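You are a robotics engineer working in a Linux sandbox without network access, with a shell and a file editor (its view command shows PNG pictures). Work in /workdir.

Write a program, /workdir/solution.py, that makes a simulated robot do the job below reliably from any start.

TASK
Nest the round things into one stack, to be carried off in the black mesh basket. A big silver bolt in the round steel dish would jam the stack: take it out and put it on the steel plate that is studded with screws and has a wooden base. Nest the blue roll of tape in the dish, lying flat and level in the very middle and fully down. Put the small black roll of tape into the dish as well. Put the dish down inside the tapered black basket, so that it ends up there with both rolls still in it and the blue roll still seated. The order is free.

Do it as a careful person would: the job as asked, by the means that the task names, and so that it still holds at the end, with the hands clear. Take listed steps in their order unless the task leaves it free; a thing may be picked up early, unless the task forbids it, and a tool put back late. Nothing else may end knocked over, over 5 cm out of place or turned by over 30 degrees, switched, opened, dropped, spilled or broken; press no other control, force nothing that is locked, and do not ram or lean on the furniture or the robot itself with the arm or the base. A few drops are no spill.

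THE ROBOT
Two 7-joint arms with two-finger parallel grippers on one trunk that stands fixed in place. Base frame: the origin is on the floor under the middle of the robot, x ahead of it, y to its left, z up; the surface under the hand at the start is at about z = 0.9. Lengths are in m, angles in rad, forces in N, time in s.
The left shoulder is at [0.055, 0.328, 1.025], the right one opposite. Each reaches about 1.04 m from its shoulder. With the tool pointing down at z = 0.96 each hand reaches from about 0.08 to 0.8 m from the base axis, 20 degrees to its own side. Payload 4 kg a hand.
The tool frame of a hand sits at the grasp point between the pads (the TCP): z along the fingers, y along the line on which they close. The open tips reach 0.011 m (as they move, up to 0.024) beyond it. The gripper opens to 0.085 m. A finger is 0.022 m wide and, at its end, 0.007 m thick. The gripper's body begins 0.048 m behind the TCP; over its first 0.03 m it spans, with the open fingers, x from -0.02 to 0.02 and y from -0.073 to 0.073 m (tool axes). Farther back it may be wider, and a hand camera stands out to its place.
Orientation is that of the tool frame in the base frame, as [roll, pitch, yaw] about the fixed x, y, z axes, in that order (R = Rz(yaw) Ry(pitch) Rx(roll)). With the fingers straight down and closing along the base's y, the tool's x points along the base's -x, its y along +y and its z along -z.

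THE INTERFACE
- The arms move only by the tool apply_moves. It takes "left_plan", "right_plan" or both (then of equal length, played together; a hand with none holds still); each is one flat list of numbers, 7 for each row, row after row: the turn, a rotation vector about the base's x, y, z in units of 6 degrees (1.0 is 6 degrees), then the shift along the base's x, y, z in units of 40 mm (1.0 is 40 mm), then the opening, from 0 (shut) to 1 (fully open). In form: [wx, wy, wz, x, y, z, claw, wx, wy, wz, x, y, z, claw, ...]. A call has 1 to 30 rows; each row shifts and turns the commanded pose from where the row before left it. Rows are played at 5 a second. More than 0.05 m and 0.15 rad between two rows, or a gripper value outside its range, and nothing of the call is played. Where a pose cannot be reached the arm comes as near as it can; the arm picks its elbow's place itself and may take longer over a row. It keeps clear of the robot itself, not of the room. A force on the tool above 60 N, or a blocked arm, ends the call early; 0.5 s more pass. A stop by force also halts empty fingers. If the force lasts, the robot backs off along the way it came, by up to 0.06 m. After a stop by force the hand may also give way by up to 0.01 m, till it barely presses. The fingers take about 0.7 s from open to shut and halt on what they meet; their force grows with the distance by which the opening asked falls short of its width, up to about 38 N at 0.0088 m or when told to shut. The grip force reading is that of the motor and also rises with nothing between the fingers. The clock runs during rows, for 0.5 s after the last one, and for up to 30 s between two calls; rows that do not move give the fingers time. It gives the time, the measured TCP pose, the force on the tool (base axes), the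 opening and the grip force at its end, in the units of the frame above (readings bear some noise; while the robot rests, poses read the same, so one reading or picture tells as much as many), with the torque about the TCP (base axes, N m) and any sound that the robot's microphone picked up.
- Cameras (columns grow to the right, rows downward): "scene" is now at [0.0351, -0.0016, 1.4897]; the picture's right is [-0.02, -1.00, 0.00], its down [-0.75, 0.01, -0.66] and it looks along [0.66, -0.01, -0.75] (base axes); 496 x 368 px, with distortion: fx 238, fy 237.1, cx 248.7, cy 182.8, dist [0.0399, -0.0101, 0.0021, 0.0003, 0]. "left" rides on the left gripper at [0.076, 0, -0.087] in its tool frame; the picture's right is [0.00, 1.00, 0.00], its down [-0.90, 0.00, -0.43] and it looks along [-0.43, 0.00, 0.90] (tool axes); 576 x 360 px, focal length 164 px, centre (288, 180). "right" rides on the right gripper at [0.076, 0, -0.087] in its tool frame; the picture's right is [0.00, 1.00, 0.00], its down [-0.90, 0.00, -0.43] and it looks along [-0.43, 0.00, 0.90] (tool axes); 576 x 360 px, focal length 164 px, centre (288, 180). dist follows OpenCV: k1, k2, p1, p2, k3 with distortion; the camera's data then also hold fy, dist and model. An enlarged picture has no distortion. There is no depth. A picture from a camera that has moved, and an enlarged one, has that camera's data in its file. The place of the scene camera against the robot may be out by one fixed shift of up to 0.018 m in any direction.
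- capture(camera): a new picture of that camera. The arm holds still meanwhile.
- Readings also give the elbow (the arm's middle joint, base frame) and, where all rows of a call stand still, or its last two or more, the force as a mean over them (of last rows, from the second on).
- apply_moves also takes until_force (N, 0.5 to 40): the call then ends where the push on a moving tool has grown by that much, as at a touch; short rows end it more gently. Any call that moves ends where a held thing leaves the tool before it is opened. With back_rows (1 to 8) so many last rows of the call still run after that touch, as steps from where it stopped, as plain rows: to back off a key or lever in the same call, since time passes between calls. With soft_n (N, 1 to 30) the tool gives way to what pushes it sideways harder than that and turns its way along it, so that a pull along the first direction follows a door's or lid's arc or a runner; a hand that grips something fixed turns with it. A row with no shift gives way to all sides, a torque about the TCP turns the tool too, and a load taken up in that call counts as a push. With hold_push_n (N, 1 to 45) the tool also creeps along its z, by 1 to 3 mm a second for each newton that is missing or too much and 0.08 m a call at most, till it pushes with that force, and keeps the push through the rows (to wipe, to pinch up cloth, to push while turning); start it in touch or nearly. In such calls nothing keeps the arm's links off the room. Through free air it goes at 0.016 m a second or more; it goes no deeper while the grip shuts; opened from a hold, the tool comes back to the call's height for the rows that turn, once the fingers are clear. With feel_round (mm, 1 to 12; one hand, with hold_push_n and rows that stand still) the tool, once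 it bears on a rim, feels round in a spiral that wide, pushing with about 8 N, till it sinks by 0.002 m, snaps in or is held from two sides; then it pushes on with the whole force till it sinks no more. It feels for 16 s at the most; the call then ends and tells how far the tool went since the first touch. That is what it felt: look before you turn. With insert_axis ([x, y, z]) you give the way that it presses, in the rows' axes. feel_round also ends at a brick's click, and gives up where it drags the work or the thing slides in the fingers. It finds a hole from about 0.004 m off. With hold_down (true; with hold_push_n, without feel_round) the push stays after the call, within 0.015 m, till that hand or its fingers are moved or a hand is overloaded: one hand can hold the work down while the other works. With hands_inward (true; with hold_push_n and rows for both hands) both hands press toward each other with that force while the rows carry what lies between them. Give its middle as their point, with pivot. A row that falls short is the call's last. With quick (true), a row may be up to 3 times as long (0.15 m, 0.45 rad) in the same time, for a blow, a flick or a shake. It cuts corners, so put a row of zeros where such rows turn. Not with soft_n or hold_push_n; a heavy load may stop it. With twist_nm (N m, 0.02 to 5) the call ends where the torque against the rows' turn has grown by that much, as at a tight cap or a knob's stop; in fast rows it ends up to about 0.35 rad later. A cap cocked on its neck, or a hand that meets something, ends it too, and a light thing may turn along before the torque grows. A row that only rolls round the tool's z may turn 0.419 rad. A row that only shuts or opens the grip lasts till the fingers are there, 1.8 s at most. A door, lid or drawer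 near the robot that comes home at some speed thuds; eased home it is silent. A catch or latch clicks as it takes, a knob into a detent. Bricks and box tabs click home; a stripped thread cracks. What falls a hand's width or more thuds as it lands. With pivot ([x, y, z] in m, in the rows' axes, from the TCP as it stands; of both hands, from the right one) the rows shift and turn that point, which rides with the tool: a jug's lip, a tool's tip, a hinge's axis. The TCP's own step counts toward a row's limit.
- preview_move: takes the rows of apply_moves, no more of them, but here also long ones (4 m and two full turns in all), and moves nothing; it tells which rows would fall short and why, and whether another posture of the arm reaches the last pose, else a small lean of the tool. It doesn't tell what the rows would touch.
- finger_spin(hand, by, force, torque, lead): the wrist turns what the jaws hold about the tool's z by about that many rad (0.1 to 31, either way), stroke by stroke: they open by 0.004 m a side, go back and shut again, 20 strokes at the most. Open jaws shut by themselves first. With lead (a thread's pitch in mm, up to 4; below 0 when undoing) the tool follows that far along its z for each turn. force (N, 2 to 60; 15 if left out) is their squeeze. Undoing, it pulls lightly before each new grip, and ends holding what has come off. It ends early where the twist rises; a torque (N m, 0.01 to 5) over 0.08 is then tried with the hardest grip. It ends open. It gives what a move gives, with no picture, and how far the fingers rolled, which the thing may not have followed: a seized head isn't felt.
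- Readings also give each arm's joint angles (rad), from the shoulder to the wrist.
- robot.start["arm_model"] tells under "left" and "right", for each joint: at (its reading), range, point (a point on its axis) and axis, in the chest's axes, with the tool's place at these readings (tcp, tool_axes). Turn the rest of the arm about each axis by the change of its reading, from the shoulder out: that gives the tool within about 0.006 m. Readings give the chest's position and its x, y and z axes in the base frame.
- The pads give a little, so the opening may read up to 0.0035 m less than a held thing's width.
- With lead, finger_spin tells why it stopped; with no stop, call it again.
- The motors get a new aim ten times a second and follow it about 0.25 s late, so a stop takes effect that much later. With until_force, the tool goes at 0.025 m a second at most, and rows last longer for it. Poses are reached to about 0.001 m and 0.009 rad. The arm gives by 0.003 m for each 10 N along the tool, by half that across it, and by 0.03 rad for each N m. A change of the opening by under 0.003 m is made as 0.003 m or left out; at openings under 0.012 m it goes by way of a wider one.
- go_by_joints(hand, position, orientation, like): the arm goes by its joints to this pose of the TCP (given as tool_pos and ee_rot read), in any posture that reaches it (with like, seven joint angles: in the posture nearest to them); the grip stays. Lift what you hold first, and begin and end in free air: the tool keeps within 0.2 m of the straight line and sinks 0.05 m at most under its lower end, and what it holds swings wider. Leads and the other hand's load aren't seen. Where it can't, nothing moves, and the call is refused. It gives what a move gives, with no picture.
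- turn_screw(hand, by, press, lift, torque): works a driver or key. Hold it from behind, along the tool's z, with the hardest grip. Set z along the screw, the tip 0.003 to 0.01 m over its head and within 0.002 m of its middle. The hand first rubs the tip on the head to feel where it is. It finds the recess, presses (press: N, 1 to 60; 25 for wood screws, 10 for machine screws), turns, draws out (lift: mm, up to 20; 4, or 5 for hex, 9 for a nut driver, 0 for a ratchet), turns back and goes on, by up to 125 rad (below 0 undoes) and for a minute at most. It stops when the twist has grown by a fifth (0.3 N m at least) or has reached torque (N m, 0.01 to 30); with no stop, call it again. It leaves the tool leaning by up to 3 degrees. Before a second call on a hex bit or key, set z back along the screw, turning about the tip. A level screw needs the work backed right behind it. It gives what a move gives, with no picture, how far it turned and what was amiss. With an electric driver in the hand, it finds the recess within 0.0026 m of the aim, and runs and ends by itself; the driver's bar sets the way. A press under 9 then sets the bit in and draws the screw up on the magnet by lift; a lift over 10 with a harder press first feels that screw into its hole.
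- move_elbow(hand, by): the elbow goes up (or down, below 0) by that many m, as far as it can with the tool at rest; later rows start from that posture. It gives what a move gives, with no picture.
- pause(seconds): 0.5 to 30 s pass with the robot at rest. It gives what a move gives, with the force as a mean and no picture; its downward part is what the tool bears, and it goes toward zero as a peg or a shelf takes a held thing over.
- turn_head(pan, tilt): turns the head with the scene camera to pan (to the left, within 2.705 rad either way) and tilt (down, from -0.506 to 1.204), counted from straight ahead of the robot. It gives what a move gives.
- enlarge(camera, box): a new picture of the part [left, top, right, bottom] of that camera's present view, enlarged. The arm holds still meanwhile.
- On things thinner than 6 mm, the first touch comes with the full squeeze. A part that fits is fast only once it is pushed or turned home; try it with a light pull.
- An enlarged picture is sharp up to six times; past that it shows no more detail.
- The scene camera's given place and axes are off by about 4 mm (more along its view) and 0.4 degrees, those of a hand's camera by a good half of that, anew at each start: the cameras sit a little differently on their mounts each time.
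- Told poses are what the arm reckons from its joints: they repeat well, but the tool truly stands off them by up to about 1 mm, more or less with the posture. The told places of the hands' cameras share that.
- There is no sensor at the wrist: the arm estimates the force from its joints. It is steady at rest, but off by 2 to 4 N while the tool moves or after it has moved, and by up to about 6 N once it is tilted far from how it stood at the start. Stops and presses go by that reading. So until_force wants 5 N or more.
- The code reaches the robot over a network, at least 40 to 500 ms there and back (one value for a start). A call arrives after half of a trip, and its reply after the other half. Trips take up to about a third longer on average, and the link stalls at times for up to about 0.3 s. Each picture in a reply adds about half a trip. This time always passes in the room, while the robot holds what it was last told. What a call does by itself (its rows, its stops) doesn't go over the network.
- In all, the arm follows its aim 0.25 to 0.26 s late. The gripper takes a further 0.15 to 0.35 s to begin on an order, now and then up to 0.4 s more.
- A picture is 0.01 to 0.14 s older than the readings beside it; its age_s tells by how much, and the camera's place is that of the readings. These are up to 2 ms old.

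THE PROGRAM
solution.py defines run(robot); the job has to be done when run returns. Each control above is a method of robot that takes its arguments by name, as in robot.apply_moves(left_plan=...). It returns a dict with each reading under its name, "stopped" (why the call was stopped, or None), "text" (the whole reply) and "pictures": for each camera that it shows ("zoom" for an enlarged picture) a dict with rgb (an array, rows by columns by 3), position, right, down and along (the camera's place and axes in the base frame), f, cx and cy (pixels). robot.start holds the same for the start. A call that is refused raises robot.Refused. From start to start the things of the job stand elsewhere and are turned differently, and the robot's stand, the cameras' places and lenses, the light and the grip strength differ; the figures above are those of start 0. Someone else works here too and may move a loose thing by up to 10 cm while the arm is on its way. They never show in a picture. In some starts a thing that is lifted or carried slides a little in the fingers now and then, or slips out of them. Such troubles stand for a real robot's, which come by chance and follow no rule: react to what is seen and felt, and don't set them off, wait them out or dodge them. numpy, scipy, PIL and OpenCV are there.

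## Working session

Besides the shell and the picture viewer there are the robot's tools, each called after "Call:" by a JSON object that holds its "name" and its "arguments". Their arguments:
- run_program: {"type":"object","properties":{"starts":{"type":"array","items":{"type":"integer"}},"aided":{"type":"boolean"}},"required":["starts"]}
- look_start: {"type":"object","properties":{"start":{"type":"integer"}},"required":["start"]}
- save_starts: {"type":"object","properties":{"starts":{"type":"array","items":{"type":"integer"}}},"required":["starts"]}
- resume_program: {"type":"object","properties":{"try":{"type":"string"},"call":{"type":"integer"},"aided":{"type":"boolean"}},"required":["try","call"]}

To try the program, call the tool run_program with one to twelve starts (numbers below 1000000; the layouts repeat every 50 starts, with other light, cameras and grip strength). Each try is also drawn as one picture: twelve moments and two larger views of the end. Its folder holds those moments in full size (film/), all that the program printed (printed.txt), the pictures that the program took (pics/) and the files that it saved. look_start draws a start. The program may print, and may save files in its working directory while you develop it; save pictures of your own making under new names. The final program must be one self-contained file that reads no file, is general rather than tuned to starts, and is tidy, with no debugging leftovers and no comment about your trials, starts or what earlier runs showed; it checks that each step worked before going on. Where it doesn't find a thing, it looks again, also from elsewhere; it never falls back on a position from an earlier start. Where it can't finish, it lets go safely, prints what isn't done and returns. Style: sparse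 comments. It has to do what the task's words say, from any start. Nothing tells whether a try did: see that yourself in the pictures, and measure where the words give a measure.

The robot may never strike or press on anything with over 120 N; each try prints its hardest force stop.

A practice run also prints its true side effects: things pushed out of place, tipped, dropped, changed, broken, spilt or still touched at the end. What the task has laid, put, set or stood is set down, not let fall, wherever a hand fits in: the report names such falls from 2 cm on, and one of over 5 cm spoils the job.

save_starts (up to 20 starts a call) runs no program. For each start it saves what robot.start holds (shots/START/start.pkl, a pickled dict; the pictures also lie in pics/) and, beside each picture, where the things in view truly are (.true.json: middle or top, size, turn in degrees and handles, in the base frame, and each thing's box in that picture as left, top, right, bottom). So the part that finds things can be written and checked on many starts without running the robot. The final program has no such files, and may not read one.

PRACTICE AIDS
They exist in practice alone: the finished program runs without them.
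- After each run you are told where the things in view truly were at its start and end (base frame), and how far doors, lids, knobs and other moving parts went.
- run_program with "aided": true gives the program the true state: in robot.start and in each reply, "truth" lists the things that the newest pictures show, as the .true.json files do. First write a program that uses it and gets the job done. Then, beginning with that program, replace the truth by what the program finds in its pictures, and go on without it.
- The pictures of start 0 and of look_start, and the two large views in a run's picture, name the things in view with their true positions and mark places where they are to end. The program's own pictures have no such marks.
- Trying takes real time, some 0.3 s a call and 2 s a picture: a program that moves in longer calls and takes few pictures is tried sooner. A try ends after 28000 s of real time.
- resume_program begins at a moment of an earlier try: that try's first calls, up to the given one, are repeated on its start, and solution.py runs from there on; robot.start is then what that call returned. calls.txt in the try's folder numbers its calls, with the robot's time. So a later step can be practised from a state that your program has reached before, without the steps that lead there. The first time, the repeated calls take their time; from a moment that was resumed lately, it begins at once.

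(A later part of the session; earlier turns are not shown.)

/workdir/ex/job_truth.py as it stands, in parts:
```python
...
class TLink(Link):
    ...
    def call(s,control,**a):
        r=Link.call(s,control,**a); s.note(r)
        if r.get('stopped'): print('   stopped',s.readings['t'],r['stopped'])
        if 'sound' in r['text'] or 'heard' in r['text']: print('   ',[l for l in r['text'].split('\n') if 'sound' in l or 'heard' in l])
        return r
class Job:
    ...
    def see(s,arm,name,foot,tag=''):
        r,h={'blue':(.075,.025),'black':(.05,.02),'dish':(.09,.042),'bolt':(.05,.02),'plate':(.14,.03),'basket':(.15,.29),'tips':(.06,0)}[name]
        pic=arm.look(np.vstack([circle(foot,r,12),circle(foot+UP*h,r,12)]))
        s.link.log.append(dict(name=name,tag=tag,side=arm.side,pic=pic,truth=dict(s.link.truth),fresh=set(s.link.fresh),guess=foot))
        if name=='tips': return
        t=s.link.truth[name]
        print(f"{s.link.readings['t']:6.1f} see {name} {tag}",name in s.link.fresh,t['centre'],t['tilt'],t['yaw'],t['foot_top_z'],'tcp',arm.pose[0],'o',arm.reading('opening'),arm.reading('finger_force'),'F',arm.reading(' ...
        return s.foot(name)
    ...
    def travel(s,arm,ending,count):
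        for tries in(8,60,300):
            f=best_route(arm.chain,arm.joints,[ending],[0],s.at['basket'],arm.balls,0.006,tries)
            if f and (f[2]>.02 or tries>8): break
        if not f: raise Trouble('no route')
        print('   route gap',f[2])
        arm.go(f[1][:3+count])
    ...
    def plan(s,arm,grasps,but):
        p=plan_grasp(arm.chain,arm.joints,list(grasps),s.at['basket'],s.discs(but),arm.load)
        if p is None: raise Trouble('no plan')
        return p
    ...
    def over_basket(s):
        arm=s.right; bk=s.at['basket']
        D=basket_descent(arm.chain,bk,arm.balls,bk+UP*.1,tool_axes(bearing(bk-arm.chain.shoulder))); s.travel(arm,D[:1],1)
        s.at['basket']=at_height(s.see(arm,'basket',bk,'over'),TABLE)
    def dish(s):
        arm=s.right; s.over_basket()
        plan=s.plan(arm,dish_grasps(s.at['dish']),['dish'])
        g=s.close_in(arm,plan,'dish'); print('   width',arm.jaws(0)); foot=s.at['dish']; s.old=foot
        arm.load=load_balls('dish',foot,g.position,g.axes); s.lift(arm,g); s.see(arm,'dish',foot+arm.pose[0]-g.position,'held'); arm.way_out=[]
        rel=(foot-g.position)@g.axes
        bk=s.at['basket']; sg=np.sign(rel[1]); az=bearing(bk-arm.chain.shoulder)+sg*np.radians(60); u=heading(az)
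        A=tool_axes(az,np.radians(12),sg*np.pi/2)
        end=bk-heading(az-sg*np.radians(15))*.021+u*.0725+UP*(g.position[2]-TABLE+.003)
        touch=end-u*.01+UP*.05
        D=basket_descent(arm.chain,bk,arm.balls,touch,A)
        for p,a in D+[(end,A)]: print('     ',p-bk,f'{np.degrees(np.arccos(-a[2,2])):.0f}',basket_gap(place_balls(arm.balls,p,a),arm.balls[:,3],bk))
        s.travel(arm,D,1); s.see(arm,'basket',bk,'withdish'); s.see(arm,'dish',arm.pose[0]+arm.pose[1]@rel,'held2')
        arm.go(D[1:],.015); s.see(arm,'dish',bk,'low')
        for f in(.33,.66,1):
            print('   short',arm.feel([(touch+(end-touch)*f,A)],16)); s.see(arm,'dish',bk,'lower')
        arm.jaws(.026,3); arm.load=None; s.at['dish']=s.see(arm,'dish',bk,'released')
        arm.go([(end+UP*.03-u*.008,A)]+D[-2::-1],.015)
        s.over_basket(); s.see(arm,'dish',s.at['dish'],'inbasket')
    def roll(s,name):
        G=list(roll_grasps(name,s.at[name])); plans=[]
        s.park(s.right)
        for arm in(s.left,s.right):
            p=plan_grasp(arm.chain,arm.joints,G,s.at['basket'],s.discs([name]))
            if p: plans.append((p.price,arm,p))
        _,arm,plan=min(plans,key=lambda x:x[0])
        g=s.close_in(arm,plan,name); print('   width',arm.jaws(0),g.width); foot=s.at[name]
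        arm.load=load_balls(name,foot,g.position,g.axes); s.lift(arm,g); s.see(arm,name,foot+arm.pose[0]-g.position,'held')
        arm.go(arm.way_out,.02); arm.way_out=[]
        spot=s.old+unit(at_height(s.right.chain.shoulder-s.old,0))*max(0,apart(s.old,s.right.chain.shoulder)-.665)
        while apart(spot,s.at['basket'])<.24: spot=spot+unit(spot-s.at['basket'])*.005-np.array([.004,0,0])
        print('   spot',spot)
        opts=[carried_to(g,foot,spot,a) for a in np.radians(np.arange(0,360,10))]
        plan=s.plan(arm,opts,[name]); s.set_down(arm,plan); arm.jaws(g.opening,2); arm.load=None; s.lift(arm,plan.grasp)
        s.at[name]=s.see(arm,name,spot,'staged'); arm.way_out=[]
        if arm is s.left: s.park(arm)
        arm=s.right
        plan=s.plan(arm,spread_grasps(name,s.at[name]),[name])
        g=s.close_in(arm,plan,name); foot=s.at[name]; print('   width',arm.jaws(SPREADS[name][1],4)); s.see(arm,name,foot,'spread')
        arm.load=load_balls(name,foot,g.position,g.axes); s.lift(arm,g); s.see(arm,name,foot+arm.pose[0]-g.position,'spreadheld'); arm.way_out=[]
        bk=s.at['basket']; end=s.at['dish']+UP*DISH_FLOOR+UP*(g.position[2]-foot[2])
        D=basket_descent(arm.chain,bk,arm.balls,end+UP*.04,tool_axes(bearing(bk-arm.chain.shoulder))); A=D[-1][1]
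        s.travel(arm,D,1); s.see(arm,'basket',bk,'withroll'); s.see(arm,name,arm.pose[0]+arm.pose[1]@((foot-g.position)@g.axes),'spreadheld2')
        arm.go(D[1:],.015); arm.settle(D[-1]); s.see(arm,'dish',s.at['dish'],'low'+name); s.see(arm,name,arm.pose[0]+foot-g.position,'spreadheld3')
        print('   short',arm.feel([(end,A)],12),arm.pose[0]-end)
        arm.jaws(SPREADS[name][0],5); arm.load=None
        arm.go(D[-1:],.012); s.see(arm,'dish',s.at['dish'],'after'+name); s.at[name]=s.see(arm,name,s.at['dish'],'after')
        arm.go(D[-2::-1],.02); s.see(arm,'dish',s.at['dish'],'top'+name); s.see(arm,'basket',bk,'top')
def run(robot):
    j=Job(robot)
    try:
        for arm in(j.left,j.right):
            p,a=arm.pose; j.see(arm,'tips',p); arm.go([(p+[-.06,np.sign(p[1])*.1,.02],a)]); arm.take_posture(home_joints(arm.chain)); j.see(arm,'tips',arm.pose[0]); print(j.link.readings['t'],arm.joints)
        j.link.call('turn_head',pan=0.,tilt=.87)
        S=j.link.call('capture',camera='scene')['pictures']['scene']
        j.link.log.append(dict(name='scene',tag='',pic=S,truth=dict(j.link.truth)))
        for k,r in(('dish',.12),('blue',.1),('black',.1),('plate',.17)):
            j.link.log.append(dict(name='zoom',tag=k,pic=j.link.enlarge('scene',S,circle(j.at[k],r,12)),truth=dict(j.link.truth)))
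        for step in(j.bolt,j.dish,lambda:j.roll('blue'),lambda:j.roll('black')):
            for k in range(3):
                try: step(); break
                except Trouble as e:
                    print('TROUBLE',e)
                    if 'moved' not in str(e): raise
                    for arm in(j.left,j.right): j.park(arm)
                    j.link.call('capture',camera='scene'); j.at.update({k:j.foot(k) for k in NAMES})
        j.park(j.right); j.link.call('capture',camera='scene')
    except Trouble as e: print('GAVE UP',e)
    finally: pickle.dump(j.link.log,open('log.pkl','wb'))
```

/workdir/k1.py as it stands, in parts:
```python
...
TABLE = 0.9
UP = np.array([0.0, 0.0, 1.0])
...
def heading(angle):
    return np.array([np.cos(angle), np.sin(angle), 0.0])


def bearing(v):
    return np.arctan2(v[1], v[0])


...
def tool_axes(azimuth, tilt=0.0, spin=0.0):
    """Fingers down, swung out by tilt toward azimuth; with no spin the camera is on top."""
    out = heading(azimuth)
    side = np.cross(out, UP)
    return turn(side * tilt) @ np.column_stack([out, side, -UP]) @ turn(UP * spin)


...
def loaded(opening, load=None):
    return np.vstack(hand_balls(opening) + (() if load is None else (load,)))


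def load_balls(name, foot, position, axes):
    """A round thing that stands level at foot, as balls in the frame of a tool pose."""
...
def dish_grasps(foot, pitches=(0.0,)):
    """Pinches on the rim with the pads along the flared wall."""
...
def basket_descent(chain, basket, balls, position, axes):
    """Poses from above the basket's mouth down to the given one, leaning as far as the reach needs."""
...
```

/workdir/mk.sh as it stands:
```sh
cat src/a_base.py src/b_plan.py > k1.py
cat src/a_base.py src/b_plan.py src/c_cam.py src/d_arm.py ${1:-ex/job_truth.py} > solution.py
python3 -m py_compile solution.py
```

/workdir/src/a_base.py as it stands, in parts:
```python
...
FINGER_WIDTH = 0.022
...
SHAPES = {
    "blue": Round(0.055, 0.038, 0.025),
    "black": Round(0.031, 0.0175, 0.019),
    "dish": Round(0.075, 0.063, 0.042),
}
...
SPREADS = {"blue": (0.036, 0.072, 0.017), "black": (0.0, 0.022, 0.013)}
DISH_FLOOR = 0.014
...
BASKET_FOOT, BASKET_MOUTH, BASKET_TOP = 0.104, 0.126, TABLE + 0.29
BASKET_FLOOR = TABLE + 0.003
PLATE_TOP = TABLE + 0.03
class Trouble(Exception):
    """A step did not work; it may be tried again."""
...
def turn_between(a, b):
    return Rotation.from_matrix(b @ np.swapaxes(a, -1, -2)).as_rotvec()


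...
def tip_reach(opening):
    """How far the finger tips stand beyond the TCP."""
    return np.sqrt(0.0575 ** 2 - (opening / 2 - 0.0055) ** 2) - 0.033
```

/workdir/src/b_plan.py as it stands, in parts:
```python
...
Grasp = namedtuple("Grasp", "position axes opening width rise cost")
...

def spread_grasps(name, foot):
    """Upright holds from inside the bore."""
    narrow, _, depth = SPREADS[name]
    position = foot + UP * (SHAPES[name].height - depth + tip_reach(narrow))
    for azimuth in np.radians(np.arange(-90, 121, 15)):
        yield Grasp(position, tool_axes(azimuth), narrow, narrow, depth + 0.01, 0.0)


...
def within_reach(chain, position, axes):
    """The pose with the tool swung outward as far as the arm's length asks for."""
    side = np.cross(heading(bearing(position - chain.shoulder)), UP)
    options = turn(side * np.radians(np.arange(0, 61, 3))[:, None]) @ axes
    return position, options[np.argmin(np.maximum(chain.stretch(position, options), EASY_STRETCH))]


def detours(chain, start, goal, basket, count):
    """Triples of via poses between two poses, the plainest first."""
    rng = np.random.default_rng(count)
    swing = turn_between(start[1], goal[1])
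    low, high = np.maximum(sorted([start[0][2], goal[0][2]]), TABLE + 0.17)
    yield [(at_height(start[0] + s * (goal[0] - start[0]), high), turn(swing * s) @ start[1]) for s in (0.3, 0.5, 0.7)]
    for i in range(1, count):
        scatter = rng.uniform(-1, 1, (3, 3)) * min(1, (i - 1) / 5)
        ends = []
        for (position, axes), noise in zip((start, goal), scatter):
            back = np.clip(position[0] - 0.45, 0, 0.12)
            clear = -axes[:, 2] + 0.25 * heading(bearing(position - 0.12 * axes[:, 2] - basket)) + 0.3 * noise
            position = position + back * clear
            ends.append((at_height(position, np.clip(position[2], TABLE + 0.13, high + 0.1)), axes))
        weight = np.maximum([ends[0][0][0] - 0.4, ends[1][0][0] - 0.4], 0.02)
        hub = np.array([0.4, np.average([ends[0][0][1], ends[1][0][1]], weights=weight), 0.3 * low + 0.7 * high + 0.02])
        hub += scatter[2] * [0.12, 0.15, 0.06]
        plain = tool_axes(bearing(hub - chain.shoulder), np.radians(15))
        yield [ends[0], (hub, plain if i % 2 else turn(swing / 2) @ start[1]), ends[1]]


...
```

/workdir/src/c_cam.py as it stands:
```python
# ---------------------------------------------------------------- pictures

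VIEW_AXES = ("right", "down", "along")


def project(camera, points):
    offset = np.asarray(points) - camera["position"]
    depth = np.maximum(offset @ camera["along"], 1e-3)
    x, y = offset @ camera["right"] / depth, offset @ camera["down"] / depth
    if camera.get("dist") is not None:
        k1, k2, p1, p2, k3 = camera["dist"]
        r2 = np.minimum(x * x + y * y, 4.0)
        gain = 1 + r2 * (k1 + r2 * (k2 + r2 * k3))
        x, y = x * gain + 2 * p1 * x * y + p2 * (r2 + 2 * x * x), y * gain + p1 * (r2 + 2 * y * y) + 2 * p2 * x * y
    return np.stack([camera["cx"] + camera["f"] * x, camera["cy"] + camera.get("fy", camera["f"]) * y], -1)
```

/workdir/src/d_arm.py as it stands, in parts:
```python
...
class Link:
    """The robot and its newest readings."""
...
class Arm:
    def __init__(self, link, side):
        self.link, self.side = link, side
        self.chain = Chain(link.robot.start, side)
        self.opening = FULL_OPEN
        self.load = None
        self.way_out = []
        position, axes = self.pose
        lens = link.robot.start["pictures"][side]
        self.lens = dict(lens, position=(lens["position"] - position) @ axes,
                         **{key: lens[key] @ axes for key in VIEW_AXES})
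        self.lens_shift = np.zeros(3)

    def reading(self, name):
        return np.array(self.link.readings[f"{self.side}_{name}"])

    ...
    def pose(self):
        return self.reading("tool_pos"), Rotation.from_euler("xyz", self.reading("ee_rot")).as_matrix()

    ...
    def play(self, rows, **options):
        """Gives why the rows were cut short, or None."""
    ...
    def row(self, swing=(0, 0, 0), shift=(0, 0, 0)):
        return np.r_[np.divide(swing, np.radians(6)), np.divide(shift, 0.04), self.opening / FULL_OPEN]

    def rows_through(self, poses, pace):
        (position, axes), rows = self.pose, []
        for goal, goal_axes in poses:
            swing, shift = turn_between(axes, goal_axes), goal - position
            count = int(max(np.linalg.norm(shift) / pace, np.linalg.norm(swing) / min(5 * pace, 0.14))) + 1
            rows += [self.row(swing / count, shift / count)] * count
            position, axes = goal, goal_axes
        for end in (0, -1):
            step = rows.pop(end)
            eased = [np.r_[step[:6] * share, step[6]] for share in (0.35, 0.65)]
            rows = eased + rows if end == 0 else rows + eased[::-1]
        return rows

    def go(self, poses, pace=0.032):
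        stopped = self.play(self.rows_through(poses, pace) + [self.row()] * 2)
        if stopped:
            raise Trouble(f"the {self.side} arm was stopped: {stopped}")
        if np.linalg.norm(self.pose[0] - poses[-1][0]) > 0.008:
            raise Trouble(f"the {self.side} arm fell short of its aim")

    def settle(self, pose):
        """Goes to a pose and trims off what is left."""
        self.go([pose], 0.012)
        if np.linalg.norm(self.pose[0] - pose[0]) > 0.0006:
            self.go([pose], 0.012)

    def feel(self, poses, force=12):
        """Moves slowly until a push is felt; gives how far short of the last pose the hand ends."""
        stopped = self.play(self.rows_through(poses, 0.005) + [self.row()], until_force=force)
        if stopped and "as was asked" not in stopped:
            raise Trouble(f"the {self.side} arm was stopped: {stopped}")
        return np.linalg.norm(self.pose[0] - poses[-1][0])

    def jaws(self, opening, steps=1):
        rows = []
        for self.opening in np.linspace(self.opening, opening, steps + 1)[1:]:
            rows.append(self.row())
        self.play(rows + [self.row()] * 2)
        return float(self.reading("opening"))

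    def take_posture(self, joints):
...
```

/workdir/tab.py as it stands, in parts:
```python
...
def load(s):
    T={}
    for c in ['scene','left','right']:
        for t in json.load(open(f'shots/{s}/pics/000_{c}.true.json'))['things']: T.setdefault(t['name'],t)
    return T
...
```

```bash
cd /workdir && cat > ex/r1.py <<'EOF'
np.set_printoptions(precision=4,suppress=True,linewidth=200)
def run(robot):
    import pickle
    st=pickle.load(open('/workdir/shots/0/start.pkl','rb')) if False else None
    robot.start['pictures']=dict(robot.start['pictures'],right=robot.capture(camera='right')['pictures']['right'])
    L=Link(robot); arm=Arm(L,'right'); arm.opening=.026
    foot=np.array([.63,.14,.9]); bk=np.array([.714,-.233,.9])
    for g in dish_grasps(foot):
        rel=(foot-g.position)@g.axes
        if abs(bearing(g.axes[:,2])-np.radians(82.5))<.01 and rel[1]<0: break
    sg=np.sign(rel[1]); az=bearing(bk-arm.chain.shoulder)+sg*np.radians(60); u=heading(az)
    A=tool_axes(az,np.radians(12),sg*np.pi/2)
    end=bk-heading(az-sg*np.radians(15))*.021+u*.0725+UP*(g.position[2]-TABLE+.003)
    touch=end-u*.01+UP*.05
    D=basket_descent(arm.chain,bk,loaded(.004,load_balls('dish',foot,g.position,g.axes)),touch,A)
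    poses=[(end+UP*.03-u*.008,A)]+D[-2::-1]
    rows=np.array(arm.rows_through(poses,.015)+[arm.row()]*2); p0=arm.pose[0]; print(len(rows),p0,D[0][0])
    for i in(0,30):
        r=L.call('apply_moves',right_plan=rows[i:i+30].ravel().tolist())
        print(r['text'].split('left_tool')[0],arm.pose[0],p0+rows[:i+30,3:6].sum(0)*.04,arm.joints)
    r=L.call('apply_moves',right_plan=np.ravel([arm.row()]*3).tolist()); print(arm.pose[0])
EOF
sh mk.sh ex/r1.py
```

```text
(no output)
```

Call:
{"name": "resume_program", "arguments": {"try": "runs/007_start0", "call": 59}}

```text
start 0: the program ran to its end; ended at 121 s after 4 calls; force stops 0; side effects: none; picture: runs/009_start0/film.png
truly, at the start (base frame, m): ten millimetre bolt middle [0.63, 0.14, 0.923], turned 90.0 degrees; steel test plate middle [0.261, 0.236, 0.916], turned 74.0 degrees; masking tape middle [0.775, 0.204, 0.912], turned 178.0 degrees; steel parts dish middle [0.63, 0.14, 0.921], turned 90.0 degrees; insulating tape middle [0.781, -0.004, 0.909], turned 37.0 degrees; waste paper basket middle [0.634, -0.221, 1.045], turned -13.0 degrees; hex socket screw middle [0.3, 0.272, 0.928], turned 74.0 degrees; gauge spindle middle [0.34, 0.459, 0.937], turned to 0.0 degrees (shut 0.0, open 122.0); red peak hand middle [0.334, 0.452, 0.932], turned to 0.0 degrees (shut 0.0, open 124.0); star screw middle [0.292, 0.243, 0.928], turned 74.0 degrees; big hex bolt middle [0.252, 0.301, 0.928], turned 74.0 degrees; back cover screw middle [0.272, -0.452, 0.941], turned 90.0 degrees; purple case lid middle [0.333, -0.228, 0.909], turned to 190.6 degrees (shut 0.0, open 191.0); torque gauge middle [0.34, 0.46, 0.915], turned 90.0 degrees; slotted screw middle [0.284, 0.214, 0.928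], turned 74.0 degrees; middle hex bolt middle [0.236, 0.243, 0.928], turned 74.0 degrees
truly, at the end (base frame, m): ten millimetre bolt middle [0.261, 0.235, 0.939], turned 73.0 degrees; steel test plate middle [0.261, 0.236, 0.916], turned 74.0 degrees; masking tape middle [0.775, 0.204, 0.912], turned 178.0 degrees; steel parts dish middle [0.698, -0.225, 0.925], turned 141.0 degrees; insulating tape middle [0.781, -0.004, 0.909], turned 37.0 degrees; waste paper basket middle [0.706, -0.223, 1.045], turned -14.0 degrees; gauge spindle middle [0.34, 0.459, 0.937], turned to 0.0 degrees (shut 0.0, open 122.0); red peak hand middle [0.334, 0.452, 0.932], turned to 0.0 degrees (shut 0.0, open 124.0); torque gauge middle [0.34, 0.46, 0.915], turned 90.0 degrees; sheared bolt head middle [0.47, 0.565, 0.905], turned 105.0 degrees; ten millimetre nut middle [0.55, 0.565, 0.904], turned 90.0 degrees; ten millimetre washer middle [0.58, 0.615, 0.901], turned 115.0 degrees; big hex bolt middle [0.252, 0.301, 0.928], turned 74.0 degrees; hex socket screw middle [0.3, 0.272, 0.928], turned 74.0 degrees; star screw middle [0.292, 0.243, 0.928], turned 74.0 degrees; middle hex bolt middle [0.236, 0.243, 0.928], turned 74.0 degrees
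truly, parts that move: gauge spindle turns from 0 (shut) to 122 (open) degrees: 0 at the start, 0 to 0 on the way, 0 at the end; red peak hand turns from 0 (shut) to 124 (open) degrees: 0 at the start, 0 to 0 on the way, 0 at the end; purple case lid turns from 0 (shut) to 191 (open) degrees: 190.6 at the start, 190.6 to 190.6 on the way, 190.6 at the end; shaft clip slides from 0 (shut) to 2 (open) mm: -0 at the start, -0 to -0 on the way, -0 at the end; clear bit cover turns from 0 (shut) to 200 (open) degrees: 200 at the start, 200 to 200 on the way, 200 at the end
37 [ 0.7391 -0.2712  0.9532] [ 0.7279 -0.2707  1.3483]
t: 117.5
 [ 0.7278 -0.2741  1.283 ] [ 0.7279 -0.2707  1.3016] [ 0.054  0.473 -0.368  0.757  0.552  1.299  0.291]
t: 119.4
 [ 0.728  -0.2745  1.3294] [ 0.7279 -0.2707  1.3483] [ 0.086  0.44  -0.347  0.724  0.595  1.274  0.295]
[ 0.728  -0.2745  1.3295]
```

```bash
cd /workdir && cat > ex/r1.py <<'EOF'
np.set_printoptions(precision=4,suppress=True,linewidth=200)
def run(robot):
    robot.start['pictures']=dict(robot.start['pictures'],right=robot.capture(camera='right')['pictures']['right'])
    L=Link(robot); arm=Arm(L,'right'); arm.opening=.026
    p0=arm.pose[0]; z=0
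    for dz in(0,.003,.003,.003,.01,.01,.01,.02,.02):
        z+=dz
        r=L.call('apply_moves',right_plan=np.ravel([arm.row(shift=UP*dz/2)]*2+[arm.row()]*2).tolist())
        print(r['t'],r['stopped'],arm.pose[0]-p0,round(z,4),arm.reading('ft_force'))
EOF
sh mk.sh ex/r1.py
```

```text
(no output)
```

Call:
{"name": "resume_program", "arguments": {"try": "runs/007_start0", "call": 59}}

```text
start 0: the program ran to its end; ended at 123 s after 10 calls; force stops 0; side effects: none; picture: runs/010_start0/film.png
truly, at the start (base frame, m): ten millimetre bolt middle [0.63, 0.14, 0.923], turned 90.0 degrees; steel test plate middle [0.261, 0.236, 0.916], turned 74.0 degrees; masking tape middle [0.775, 0.204, 0.912], turned 178.0 degrees; steel parts dish middle [0.63, 0.14, 0.921], turned 90.0 degrees; insulating tape middle [0.781, -0.004, 0.909], turned 37.0 degrees; waste paper basket middle [0.634, -0.221, 1.045], turned -13.0 degrees; hex socket screw middle [0.3, 0.272, 0.928], turned 74.0 degrees; gauge spindle middle [0.34, 0.459, 0.937], turned to 0.0 degrees (shut 0.0, open 122.0); red peak hand middle [0.334, 0.452, 0.932], turned to 0.0 degrees (shut 0.0, open 124.0); star screw middle [0.292, 0.243, 0.928], turned 74.0 degrees; big hex bolt middle [0.252, 0.301, 0.928], turned 74.0 degrees; back cover screw middle [0.272, -0.452, 0.941], turned 90.0 degrees; purple case lid middle [0.333, -0.228, 0.909], turned to 190.6 degrees (shut 0.0, open 191.0); torque gauge middle [0.34, 0.46, 0.915], turned 90.0 degrees; slotted screw middle [0.284, 0.214, 0.928], turned 74.0 degrees; middle hex bolt middle [0.236, 0.243, 0.928], turned 74.0 degrees
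truly, at the end (base frame, m): ten millimetre bolt middle [0.261, 0.235, 0.939], turned 73.0 degrees; steel test plate middle [0.261, 0.236, 0.916], turned 74.0 degrees; masking tape middle [0.775, 0.204, 0.912], turned 178.0 degrees; steel parts dish middle [0.698, -0.226, 0.925], turned 141.0 degrees; insulating tape middle [0.781, -0.004, 0.909], turned 37.0 degrees; waste paper basket middle [0.707, -0.224, 1.045], turned -14.0 degrees; gauge spindle middle [0.34, 0.459, 0.937], turned to 0.0 degrees (shut 0.0, open 122.0); red peak hand middle [0.334, 0.452, 0.932], turned to 0.0 degrees (shut 0.0, open 124.0); torque gauge middle [0.34, 0.46, 0.915], turned 90.0 degrees; sheared bolt head middle [0.47, 0.565, 0.905], turned 105.0 degrees; snapped screw head middle [0.495, 0.625, 0.904], turned 130.0 degrees; ten millimetre nut middle [0.55, 0.565, 0.904], turned 90.0 degrees; ten millimetre washer middle [0.58, 0.615, 0.901], turned 115.0 degrees; big hex bolt middle [0.252, 0.301, 0.928], turned 74.0 degrees; hex bit middle [0.426, -0.122, 0.925], turned 90.0 degrees; star bit middle [0.403, -0.122, 0.925], turned 90.0 degrees
truly, parts that move: gauge spindle turns from 0 (shut) to 122 (open) degrees: 0 at the start, 0 to 0 on the way, 0 at the end; red peak hand turns from 0 (shut) to 124 (open) degrees: 0 at the start, 0 to 0 on the way, 0 at the end; purple case lid turns from 0 (shut) to 191 (open) degrees: 190.6 at the start, 190.6 to 190.6 on the way, 190.6 at the end
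112.1 None [0.0001 0.     0.    ] 0 [ 0.6  0.6 -0.8]
113.4 None [ 0.0012 -0.0014 -0.0089] 0.003 [1.9 3.2 8.7]
114.8 None [ 0.0011 -0.0016 -0.0088] 0.006 [2.6 3.5 5.4]
116.2 None [ 0.0006 -0.0027 -0.0085] 0.009 [3.  3.6 3.1]
117.6 None [ 0.0004 -0.0031  0.0001] 0.019 [1.7 0.6 1.1]
119.0 None [ 0.0005 -0.0034  0.0102] 0.029 [2.7 0.6 0.1]
120.7 None [ 0.0003 -0.0032  0.0204] 0.039 [1.9 1.  0.6]
122.0 None [ 0.     -0.0033  0.0396] 0.059 [4.1 2.2 0.6]
123.4 None [-0.0001 -0.0034  0.0595] 0.079 [ 1.9  1.1 -1.1]
```

```bash
cd /workdir && cat > ex/r1.py <<'EOF'
np.set_printoptions(precision=4,suppress=True,linewidth=200)
def run(robot):
    robot.start['pictures']=dict(robot.start['pictures'],right=robot.capture(camera='right')['pictures']['right'])
    L=Link(robot); arm=Arm(L,'right'); arm.opening=.0
    p0=arm.pose[0]; z=0
    def show(r):
        print(r['t'],r['stopped'],arm.pose[0]-p0,round(z,4),arm.reading('ft_force'),arm.reading('torque'),arm.reading('opening'),[l for l in r['text'].split('\n') if not l.startswith(('left','right','chest','head','t:'))])
    for dz,uf in((-.018,16),(0,None),(.001,None),(-.01,16),(0,None),(-.001,None),(-.01,9),(-.001,None),(.06,None)):
        z+=dz; n=1+int(abs(dz)/.005)
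        r=L.call('apply_moves',right_plan=np.ravel([arm.row(shift=UP*dz/n)]*n+[arm.row()]*1).tolist(),**(dict(until_force=uf) if uf else {})); show(r)
EOF
sh mk.sh ex/r1.py
```

```text
(no output)
```

Call:
{"name": "resume_program", "arguments": {"try": "runs/007_start0", "call": 51}}

```text
start 0: the program ran to its end; ended at 113 s after 10 calls; force stops 0; side effects: dish is still touched; picture: runs/011_start0/film.png
truly, at the start (base frame, m): ten millimetre bolt middle [0.63, 0.14, 0.923], turned 90.0 degrees; steel test plate middle [0.261, 0.236, 0.916], turned 74.0 degrees; masking tape middle [0.775, 0.204, 0.912], turned 178.0 degrees; steel parts dish middle [0.63, 0.14, 0.921], turned 90.0 degrees; insulating tape middle [0.781, -0.004, 0.909], turned 37.0 degrees; waste paper basket middle [0.634, -0.221, 1.045], turned -13.0 degrees; hex socket screw middle [0.3, 0.272, 0.928], turned 74.0 degrees; gauge spindle middle [0.34, 0.459, 0.937], turned to 0.0 degrees (shut 0.0, open 122.0); red peak hand middle [0.334, 0.452, 0.932], turned to 0.0 degrees (shut 0.0, open 124.0); star screw middle [0.292, 0.243, 0.928], turned 74.0 degrees; big hex bolt middle [0.252, 0.301, 0.928], turned 74.0 degrees; back cover screw middle [0.272, -0.452, 0.941], turned 90.0 degrees; purple case lid middle [0.333, -0.228, 0.909], turned to 190.6 degrees (shut 0.0, open 191.0); torque gauge middle [0.34, 0.46, 0.915], turned 90.0 degrees; slotted screw middle [0.284, 0.214, 0.928], turned 74.0 degrees; middle hex bolt middle [0.236, 0.243, 0.928], turned 74.0 degrees
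truly, at the end (base frame, m): ten millimetre bolt middle [0.261, 0.235, 0.939], turned 73.0 degrees; steel test plate middle [0.261, 0.236, 0.916], turned 74.0 degrees; masking tape middle [0.775, 0.204, 0.912], turned 178.0 degrees; steel parts dish middle [0.704, -0.233, 0.958], turned 142.0 degrees; insulating tape middle [0.781, -0.004, 0.909], turned 37.0 degrees; waste paper basket middle [0.711, -0.229, 1.045], turned -14.0 degrees; gauge spindle middle [0.34, 0.459, 0.937], turned to 0.0 degrees (shut 0.0, open 122.0); red peak hand middle [0.334, 0.452, 0.932], turned to 0.0 degrees (shut 0.0, open 124.0); torque gauge middle [0.34, 0.46, 0.915], turned 90.0 degrees; sheared bolt head middle [0.47, 0.565, 0.905], turned 105.0 degrees; ten millimetre nut middle [0.55, 0.565, 0.904], turned 90.0 degrees; ten millimetre washer middle [0.58, 0.615, 0.901], turned 115.0 degrees; big hex bolt middle [0.252, 0.301, 0.928], turned 74.0 degrees; hex socket screw middle [0.3, 0.272, 0.928], turned 74.0 degrees; hex bit middle [0.426, -0.122, 0.925], turned 90.0 degrees; hex bit middle [0.426, -0.111, 0.925], turned 90.0 degrees
truly, parts that move: gauge spindle turns from 0 (shut) to 122 (open) degrees: 0 at the start, 0 to 0 on the way, 0 at the end; red peak hand turns from 0 (shut) to 124 (open) degrees: 0 at the start, 0 to 0 on the way, 0 at the end; purple case lid turns from 0 (shut) to 191 (open) degrees: 190.6 at the start, 190.6 to 190.6 on the way, 190.6 at the end; shaft clip slides from 0 (shut) to 2 (open) mm: -0 at the start, -0 to -0 on the way, -0 at the end; clear bit cover turns from 0 (shut) to 200 (open) degrees: 200 at the start, 200 to 200 on the way, 200 at the end
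102.2 None [ 0.001  -0.0017 -0.0113] -0.018 [ 3.  -2.3 13.1] [0.26 0.62 0.07] 0.0061 []
103.2 None [ 0.0009 -0.0016 -0.0114] -0.018 [ 2.8 -2.2 12.8] [0.29 0.62 0.05] 0.0061 []
104.2 None [ 0.0007 -0.0012 -0.0112] -0.017 [ 2.5 -1.8 11.7] [0.22 0.57 0.06] 0.0061 []
105.5 None [ 0.0006 -0.0015 -0.0205] -0.027 [ 3.7 -4.  13.1] [0.46 0.71 0.07] 0.008 []
106.5 None [ 0.0005 -0.0013 -0.0206] -0.027 [ 3.6 -3.6 12.3] [0.41 0.74 0.07] 0.008 []
107.5 None [ 0.0013 -0.0013 -0.0218] -0.028 [ 3.4 -3.1 13. ] [0.32 0.77 0.1 ] 0.0084 []
109.0 None [ 0.0014 -0.002  -0.0307] -0.038 [ 6.7 -5.6 12.3] [0.69 1.05 0.16] 0.0101 []
109.9 None [ 0.002  -0.0018 -0.0317] -0.039 [ 6.4 -5.6 13. ] [0.61 1.04 0.21] 0.0105 []
113.3 None [0.0006 0.0011 0.018 ] 0.021 [ 2.9  1.6 -2.7] [-0.21  0.5  -0.12] 0.0032 []
```

```bash
cd /workdir && python3 - <<'EOF'
p='src/d_arm.py'; s=open(p).read()
a=s.index('    def rows_through('); b=s.index('    def jaws(')
s=s[:a]+'''    def rows_through(self, poses, pace):
        (position, axes), rows = self.pose, []
        relief = self.row()
        if self.pressed:
            relief = self.row(turn_between(self.pressed[1], axes), position - self.pressed[0])
        for goal, goal_axes in poses:
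            swing, shift = turn_between(axes, goal_axes), goal - position
            count = int(max(np.linalg.norm(shift) / pace, np.linalg.norm(swing) / min(5 * pace, 0.14))) + 1
            rows += [self.row(swing / count, shift / count)] * count
            position, axes = goal, goal_axes
        for end in (0, -1):
            step = rows.pop(end)
            eased = [np.r_[step[:6] * share, step[6]] for share in (0.35, 0.65)]
            rows = eased + rows if end == 0 else rows + eased[::-1]
        rows[0] = rows[0] + np.r_[relief[:6], 0]
        self.pressed = None
        return rows

    def go(self, poses, pace=0.032):
        for _ in range(2):
            stopped = self.play(self.rows_through(poses, pace) + [self.row()] * 2)
            if stopped:
                raise Trouble(f"the {self.side} arm was stopped: {stopped}")
            poses, pace = poses[-1:], 0.012
            if np.linalg.norm(self.pose[0] - poses[0][0]) < 0.005:
                return
            print("   go short",self.pose[0]-poses[0][0])#DBG
        raise Trouble(f"the {self.side} arm fell short of its aim")

    def settle(self, pose):
        """Goes to a pose and trims off what is left."""
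        self.go([pose], 0.012)
        if np.linalg.norm(self.pose[0] - pose[0]) > 0.0006:
            self.go([pose], 0.012)

    def feel(self, poses, force=12):
        """Moves slowly until a push is felt; gives how far short of the last pose the hand ends."""
        stopped = self.play(self.rows_through(poses, 0.005) + [self.row()], until_force=force)
        if stopped and "as was asked" not in stopped:
            raise Trouble(f"the {self.side} arm was stopped: {stopped}")
        self.pressed = None if stopped else poses[-1]
        return np.linalg.norm(self.pose[0] - poses[-1][0])

'''+s[b:]
s=s.replace("        self.way_out = []\n","        self.way_out = []\n        self.pressed = None\n")
open(p,'w').write(s)
p='src/a_base.py'; s=open(p).read()
s=s.replace('BASKET_FLOOR = TABLE + 0.003','BASKET_FLOOR = TABLE + 0.004')
open(p,'w').write(s)
p='src/b_plan.py'; s=open(p).read()
s=s.replace('''def spread_grasps(name, foot):
    """Upright holds from inside the bore."""
    narrow, _, depth = SPREADS[name]
    position = foot + UP * (SHAPES[name].height - depth + tip_reach(narrow))
    for azimuth in np.radians(np.arange(-90, 121, 15)):
        yield Grasp(position, tool_axes(azimuth), narrow, narrow, depth + 0.01, 0.0)
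''','''def spread_grasps(name, foot, tilt):
    """Holds from inside the bore."""
    narrow, _, depth = SPREADS[name]
    tip = foot + UP * (SHAPES[name].height - depth + FINGER_WIDTH / 4 * np.sin(tilt))
    for azimuth in np.radians(np.arange(-90, 121, 15)):
        axes = tool_axes(azimuth, tilt)
        yield Grasp(tip - axes[:, 2] * tip_reach(narrow), axes, narrow, narrow, depth + 0.012, 0.0)
''')
open(p,'w').write(s)
p='ex/job_truth.py'; s=open(p).read()
a=s.index("        end=bk-heading(az-sg"); b=s.index("        s.over_basket(); s.see(arm,'dish',s.at['dish'],'inbasket')")
s=s[:a]+'''        end=bk-heading(az-sg*np.radians(15))*.021+u*.0725+UP*(g.position[2]-TABLE+.004)
        A=within_reach(arm.chain,end+UP*.03,A)[1]
        touch=end-u*.017+UP*.055
        D=basket_descent(arm.chain,bk,arm.balls,touch,A)
        s.travel(arm,D,1); s.see(arm,'basket',bk,'withdish'); s.see(arm,'dish',arm.pose[0]+arm.pose[1]@rel,'held2')
        arm.go(D[1:],.015); s.see(arm,'dish',bk,'low')
        print('   short',arm.feel([(end-u*.004+UP*.022,A),(end-UP*.008,A)],22)); s.see(arm,'dish',bk,'lower')
        arm.jaws(.026,3); arm.load=None; s.at['dish']=s.see(arm,'dish',bk,'released')
        arm.go([(end+UP*.035-u*.01,A)]+D[-2::-1],.015)
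'''+s[b:]
s=s.replace("        s.over_basket(); s.see(arm,'dish',s.at['dish'],'inbasket')","        s.over_basket(); s.at['dish']=s.see(arm,'dish',s.at['dish'],'inbasket')")
s=s.replace("plan=s.plan(arm,spread_grasps(name,s.at[name]),[name])","A=within_reach(arm.chain,s.at['dish']+UP*.06,tool_axes(bearing(s.at['basket']-arm.chain.shoulder)))[1]; tilt=np.arccos(min(1,-A[2,2]))\n        plan=s.plan(arm,spread_grasps(name,s.at[name],tilt),[name])")
s=s.replace("end=s.at['dish']+UP*DISH_FLOOR+UP*(g.position[2]-foot[2])","end=s.at['dish']+UP*DISH_FLOOR+A@g.axes.T@(g.position-foot)")
s=s.replace("end+UP*.04,tool_axes(bearing(bk-arm.chain.shoulder))); A=D[-1][1]","end+UP*.04,A)")
open(p,'w').write(s)
EOF
sh mk.sh
```

```text
(no output)
```

Call:
{"name": "run_program", "arguments": {"starts": [0], "aided": true}}

```text
start 0: the program ran to its end; ended at 146 s after 71 calls; force stops 0; side effects: none; picture: runs/012_start0/film.png
truly, at the start (base frame, m): ten millimetre bolt middle [0.63, 0.14, 0.923], turned 90.0 degrees; steel test plate middle [0.261, 0.236, 0.916], turned 74.0 degrees; masking tape middle [0.775, 0.204, 0.912], turned 178.0 degrees; steel parts dish middle [0.63, 0.14, 0.921], turned 90.0 degrees; insulating tape middle [0.781, -0.004, 0.909], turned 37.0 degrees; waste paper basket middle [0.634, -0.221, 1.045], turned -13.0 degrees; hex socket screw middle [0.3, 0.272, 0.928], turned 74.0 degrees; gauge spindle middle [0.34, 0.459, 0.937], turned to 0.0 degrees (shut 0.0, open 122.0); red peak hand middle [0.334, 0.452, 0.932], turned to 0.0 degrees (shut 0.0, open 124.0); star screw middle [0.292, 0.243, 0.928], turned 74.0 degrees; big hex bolt middle [0.252, 0.301, 0.928], turned 74.0 degrees; back cover screw middle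 [0.272, -0.452, 0.941], turned 90.0 degrees; purple case lid middle [0.333, -0.228, 0.909], turned to 190.6 degrees (shut 0.0, open 191.0); torque gauge middle [0.34, 0.46, 0.915], turned 90.0 degrees; slotted screw middle [0.284, 0.214, 0.928], turned 74.0 degrees; middle hex bolt middle [0.236, 0.243, 0.928], turned 74.0 degrees
truly, at the end (base frame, m): ten millimetre bolt middle [0.262, 0.235, 0.939], turned 73.0 degrees; steel test plate middle [0.261, 0.236, 0.916], turned 74.0 degrees; masking tape middle [0.594, 0.16, 0.912], turned 156.0 degrees; steel parts dish middle [0.626, -0.234, 0.925], turned -20.0 degrees; insulating tape middle [0.781, -0.004, 0.909], turned 37.0 degrees; waste paper basket middle [0.633, -0.232, 1.045], turned -13.0 degrees; box cover plate middle [0.3, -0.5, 0.941], turned 90.0 degrees; die-cast box middle [0.3, -0.5, 0.92], turned 90.0 degrees; lid middle [0.23, -0.82, 1.053], turned 110.0 degrees; yellow rag middle [0.47, -0.76, 0.903], its own corners [[0.615, -0.865, 0.902], [0.58, -0.628, 0.904], [0.327, -0.657, 0.901], [0.359, -0.901, 0.903]], 95% lying open; clear bit cover middle [0.399, -0.021, 0.919], turned to 200.0 degrees (shut 0.0, open 200.0); penetrating oil can middle [0.23, -0.82, 0.981], turned 110.0 degrees; socket adaptor middle [0.426, -0.067, 0.925], turned 90.0 degrees; hex socket screw middle [0.3, 0.272, 0.928], turned 74.0 degrees; star screw middle [0.292, 0.243, 0.928], turned 74.0 degrees; slotted screw middle [0.284, 0.214, 0.928], turned 74.0 degrees
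truly, parts that move: gauge spindle turns from 0 (shut) to 122 (open) degrees: 0 at the start, 0 to 0 on the way, 0 at the end; red peak hand turns from 0 (shut) to 124 (open) degrees: 0 at the start, 0 to 0 on the way, 0 at the end; purple case lid turns from 0 (shut) to 191 (open) degrees: 190.6 at the start, 190.6 to 190.6 on the way, 190.6 at the end; shaft clip slides from 0 (shut) to 2 (open) mm: -0 at the start, -0 to -0 on the way, -0 at the end; clear bit cover turns from 0 (shut) to 200 (open) degrees: 200 at the start, 200 to 200 on the way, 200 at the end
0002 -0.0001 -0.0001]
   width 0.0044
  85.0 see dish held True [0.617, 0.14, 1.008] 2 92.0 [0.984, 1.033] tcp [0.5446 0.1289 1.0354] o 0.0044 34.9 F [ 1.5 -0.2 -4.1]
   route gap 0.011105540896363949
  91.2 see basket withdish True [0.634, -0.221, 1.045] 0 -13.0 [0.9, 1.19] tcp [ 0.6436 -0.1815  1.3543] o 0.0027 33.0 F [ 0.9 -0.6 -4.1]
  91.2 see dish held2 True [0.665, -0.214, 1.286] 55 -20.0 [1.194, 1.378] tcp [ 0.6436 -0.1815  1.3543] o 0.0027 33.0 F [ 0.9 -0.6 -4.1]
  99.4 see dish low True [0.625, -0.234, 0.943] 30 -18.0 [0.881, 1.005] tcp [ 0.641  -0.1857  1.0053] o 0.0027 33.3 F [1.4 1.5 2.2]
   stopped 103.8 stopped in row 18 (right hand): the force on the tool changed by as much as was asked; the commanded pose now lies on the row's line, as far along as the tool got
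   short 0.016021748679981674
 103.8 see dish lower True [0.626, -0.234, 0.926] 1 -20.0 [0.903, 0.948] tcp [ 0.645  -0.1708  0.9572] o 0.0097 37.8 F [-1.9  2.1  5.7]
 106.5 see dish released True [0.626, -0.234, 0.925] 0 -20.0 [0.904, 0.946] tcp [ 0.6449 -0.1713  0.957 ] o 0.026 0.1 F [ 0.1 -0.2  0.3]
   route gap 0.09538936050626584
 118.3 see basket over True [0.633, -0.232, 1.045] 0 -13.0 [0.9, 1.19] tcp [ 0.6137 -0.2241  1.2447] o 0.0265 0.1 F [ 1.9  0.9 -0.1]
 118.3 see dish inbasket True [0.626, -0.234, 0.925] 0 -20.0 [0.904, 0.946] tcp [ 0.6137 -0.2241  1.2447] o 0.0265 0.1 F [ 1.9  0.9 -0.1]
   route gap 0.07560286695595408
   park [-0.0793  0.0034 -0.0932 -0.0026  0.0123 -0.0025 -0.0062]
   plan left az 0 tilt 12 o 0.044 price -1.19
 131.1 see blue standoff True [0.775, 0.204, 0.912] 0 178.0 [0.9, 0.925] tcp [0.7626 0.2485 1.0203] o 0.0441 0.1 F [ 0.8 -1.4  2.6]
 133.6 see blue over True [0.775, 0.204, 0.912] 0 178.0 [0.9, 0.925] tcp [0.7723 0.2492 0.9611] o 0.0441 0.0 F [ 0.8 -0.9  2.4]
   short 0.0002554894731119027 [ 0.0001 -0.0002 -0.0001]
   width 0.0195 0.02
 140.8 see blue held True [0.767, 0.204, 1.0] 0 178.0 [0.988, 1.013] tcp [0.764  0.2489 1.0203] o 0.0195 37.7 F [ 0.  -1.1 -1.6]
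   spot [0.5706 0.0916 0.9   ]
   plan left az -30 tilt 12 o 0.044 price -1.40
   stopped 146.4 stopped in row 9 (left hand): the held thing left the tool; the commanded pose is now the measured one
    ['heard: thud']
TROUBLE the left arm was stopped: stopped in row 9 (left hand): the held thing left the tool; the commanded pose is now the measured one
GAVE UP the left arm was stopped: stopped in row 9 (left hand): the held thing left the tool; the commanded pose is now the measured one
```

```bash
cd /workdir && python3 - <<'EOF'
p='src/b_plan.py'; s=open(p).read()
s=s.replace("low, high = np.maximum(sorted([start[0][2], goal[0][2]]), TABLE + 0.17)","low, high = np.maximum(sorted([start[0][2], goal[0][2]]), TABLE + 0.12)")
s=s.replace("0.3 * low + 0.7 * high + 0.02])","0.3 * low + 0.7 * high + 0.07])")
open(p,'w').write(s)
p='ex/job_truth.py'; s=open(p).read()
s=s.replace("if 'moved' not in str(e): raise\n","if 'moved' not in str(e) and 'left the tool' not in str(e): raise\n                    for arm in(j.left,j.right): arm.load=None\n")
s=s.replace("if r.get('stopped'): print('   stopped',s.readings['t'],r['stopped'])","if r.get('stopped'): print('   stopped',s.readings['t'],r['stopped'][:90],s.readings['left_tool_pos'],s.readings['right_tool_pos'])")
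open(p,'w').write(s)
EOF
sh mk.sh
```

```text
(no output)
```

Call:
{"name": "run_program", "arguments": {"starts": [1], "aided": true}}

```text
start 1: the program ran to its end; ended at 174 s after 79 calls; force stops 0; side effects: none; picture: runs/013_start1/film.png
truly, at the start (base frame, m): ten millimetre bolt middle [0.68, 0.09, 0.923], turned 90.0 degrees; steel test plate middle [0.362, 0.078, 0.916], turned -87.0 degrees; masking tape middle [0.865, 0.221, 0.912], turned -59.0 degrees; steel parts dish middle [0.68, 0.09, 0.921], turned 90.0 degrees; insulating tape middle [0.851, 0.002, 0.909], turned -126.0 degrees; waste paper basket middle [0.673, -0.226, 1.045], turned -175.0 degrees; gauge spindle middle [0.39, 0.409, 0.937], turned to 0.0 degrees (shut 0.0, open 122.0); red peak hand middle [0.384, 0.402, 0.932], turned to 0.0 degrees (shut 0.0, open 124.0); torque gauge middle [0.39, 0.41, 0.915], turned 90.0 degrees; purple case lid middle [0.383, -0.278, 0.909], turned to 190.6 degrees (shut 0.0, open 191.0); extension bar middle [0.323, -0.195, 0.932], turned -90.0 degrees; back cover screw middle [0.322, -0.502, 0.941], turned 90.0 degrees; ratchet collar middle [0.227, -0.308, 0.917], turned to -0.0 degrees (shut -24.0, open 24.0); ratchet screwdriver middle [0.223, -0.369, 0.916], turned -3.0 degrees; magnetic bit holder middle [0.229, -0.261, 0.919], turned to -0.0 degrees (shut 0.0, open 360.0); seven millimetre socket middle [0.348, -0.167, 0.923], turned 79.0 degrees
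truly, at the end (base frame, m): ten millimetre bolt middle [0.362, 0.079, 0.939], turned 92.0 degrees; steel test plate middle [0.362, 0.078, 0.916], turned -87.0 degrees; masking tape middle [0.606, 0.04, 0.912], turned -90.0 degrees; steel parts dish middle [0.664, -0.237, 0.925], turned -21.0 degrees; insulating tape middle [0.851, 0.002, 0.909], turned -126.0 degrees; waste paper basket middle [0.67, -0.234, 1.045], turned -175.0 degrees; box cover plate middle [0.35, -0.55, 0.941], turned 90.0 degrees; front cover screw middle [0.378, -0.598, 0.941], turned 90.0 degrees; die-cast box middle [0.35, -0.55, 0.92], turned 90.0 degrees; gauge spindle middle [0.39, 0.409, 0.937], turned to 0.0 degrees (shut 0.0, open 122.0); red peak hand middle [0.384, 0.402, 0.932], turned to 0.0 degrees (shut 0.0, open 124.0); torque gauge middle [0.39, 0.41, 0.915], turned 90.0 degrees; sheared bolt head middle [0.52, 0.515, 0.905], turned 105.0 degrees; ratchet screwdriver middle [0.223, -0.369, 0.916], turned -3.0 degrees; ten millimetre nut middle [0.6, 0.515, 0.904], turned 90.0 degrees; ten millimetre washer middle [0.63, 0.565, 0.901], turned 115.0 degrees
truly, parts that move: gauge spindle turns from 0 (shut) to 122 (open) degrees: 0 at the start, 0 to 0 on the way, 0 at the end; red peak hand turns from 0 (shut) to 124 (open) degrees: 0 at the start, 0 to 0 on the way, 0 at the end; purple case lid turns from 0 (shut) to 191 (open) degrees: 190.6 at the start, 190.6 to 190.6 on the way, 190.6 at the end; ratchet collar turns from -24 (shut) to 24 (open) degrees: -0 at the start, -0 to -0 on the way, -0 at the end; magnetic bit holder turns from 0 (shut) to 360 (open) degrees: -0 at the start, -0 to -0 on the way, -0 at the end; shaft clip slides from 0 (shut) to 2 (open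) mm: -0 at the start, -0 to -0 on the way, -0 at the end; clear bit cover turns from 0 (shut) to 200 (open) degrees: 200 at the start, 200 to 200 on the way, 200 at the end
 see dish standoff True [0.68, 0.09, 0.921] 0 90.0 [0.9, 0.942] tcp [0.5939 0.089  1.0345] o 0.028 0.0 F [-0.5  0.3 -1.9]
  84.5 see dish over True [0.68, 0.09, 0.921] 0 90.0 [0.9, 0.942] tcp [0.6061 0.0898 0.977 ] o 0.028 0.2 F [ 0.3  1.9 -1.6]
   short 0.0011290937617256132 [-0.0001 -0.0006  0.0009]
   width 0.0028
  92.3 see dish held True [0.666, 0.09, 1.008] 2 90.0 [0.984, 1.032] tcp [0.5937 0.0892 1.0363] o 0.0028 23.1 F [-0.7  0.3 -6.9]
   route gap 0.011146645445023463
  98.6 see basket withdish True [0.673, -0.226, 1.045] 0 -175.0 [0.9, 1.19] tcp [ 0.6794 -0.187   1.3535] o 0.0028 23.4 F [ 0.7  0.7 -8.2]
  98.6 see dish held2 True [0.704, -0.222, 1.29] 61 -26.0 [1.189, 1.39] tcp [ 0.6794 -0.187   1.3535] o 0.0028 23.4 F [ 0.7  0.7 -8.2]
 107.2 see dish low True [0.663, -0.237, 0.945] 31 -20.0 [0.889, 1.001] tcp [ 0.6799 -0.1905  1.0044] o 0.0028 23.5 F [-0.2  1.5 -4.7]
   short 0.00969386678792301
 111.6 see dish lower True [0.664, -0.237, 0.925] 0 -21.0 [0.904, 0.946] tcp [ 0.6867 -0.1758  0.9509] o 0.0124 27.9 F [0.8 0.  8.5]
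 115.0 see dish released True [0.664, -0.237, 0.925] 0 -21.0 [0.904, 0.946] tcp [ 0.6868 -0.177   0.954 ] o 0.026 0.1 F [ 0.9  0.4 -2. ]
   route gap 0.0953908294013378
 127.3 see basket over True [0.67, -0.234, 1.045] 0 -175.0 [0.9, 1.19] tcp [ 0.6564 -0.2281  1.2452] o 0.026 0.1 F [-0.8  1.  -2.3]
 127.3 see dish inbasket True [0.664, -0.237, 0.925] 0 -21.0 [0.904, 0.946] tcp [ 0.6564 -0.2281  1.2452] o 0.026 0.1 F [-0.8  1.  -2.3]
   route gap 0.07697106986267799
   park [-0.1281  0.0055 -0.1529 -0.003   0.0216 -0.003  -0.023 ]
   plan left az 0 tilt 27 o 0.044 price -1.04
 141.1 see blue standoff True [0.865, 0.221, 0.912] 0 -59.0 [0.9, 0.925] tcp [0.8413 0.2667 1.018 ] o 0.0444 0.0 F [-0.1 -0.7  0.7]
 143.7 see blue over True [0.865, 0.221, 0.912] 0 -59.0 [0.9, 0.925] tcp [0.8592 0.2662 0.9617] o 0.0444 0.0 F [ 0.1 -0.7  2. ]
   short 0.0003992039748301939 [-0.0004  0.      0.    ]
   width 0.0204 0.02
 151.2 see blue held True [0.846, 0.221, 0.997] 0 -60.0 [0.984, 1.01] tcp [0.8401 0.2663 1.0174] o 0.0204 27.8 F [-0.3 -0.1 -0.3]
   spot [0.606  0.0401 0.9   ]
   plan left az -30 tilt 27 o 0.044 price -1.51
   short 0.0014826331590108174 [ 0.0005 -0.0004  0.0003]
 168.8 see blue staged True [0.606, 0.04, 0.912] 0 -90.0 [0.9, 0.925] tcp [0.6077 0.091  1.0175] o 0.0444 0.1 F [-0.5 -0.4  1. ]
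   route gap 0.15044267538736852
   park [ 0.1476 -0.0046  0.1798  0.0068 -0.0297  0.0002  0.032 ]
TROUBLE no plan
GAVE UP no plan
```

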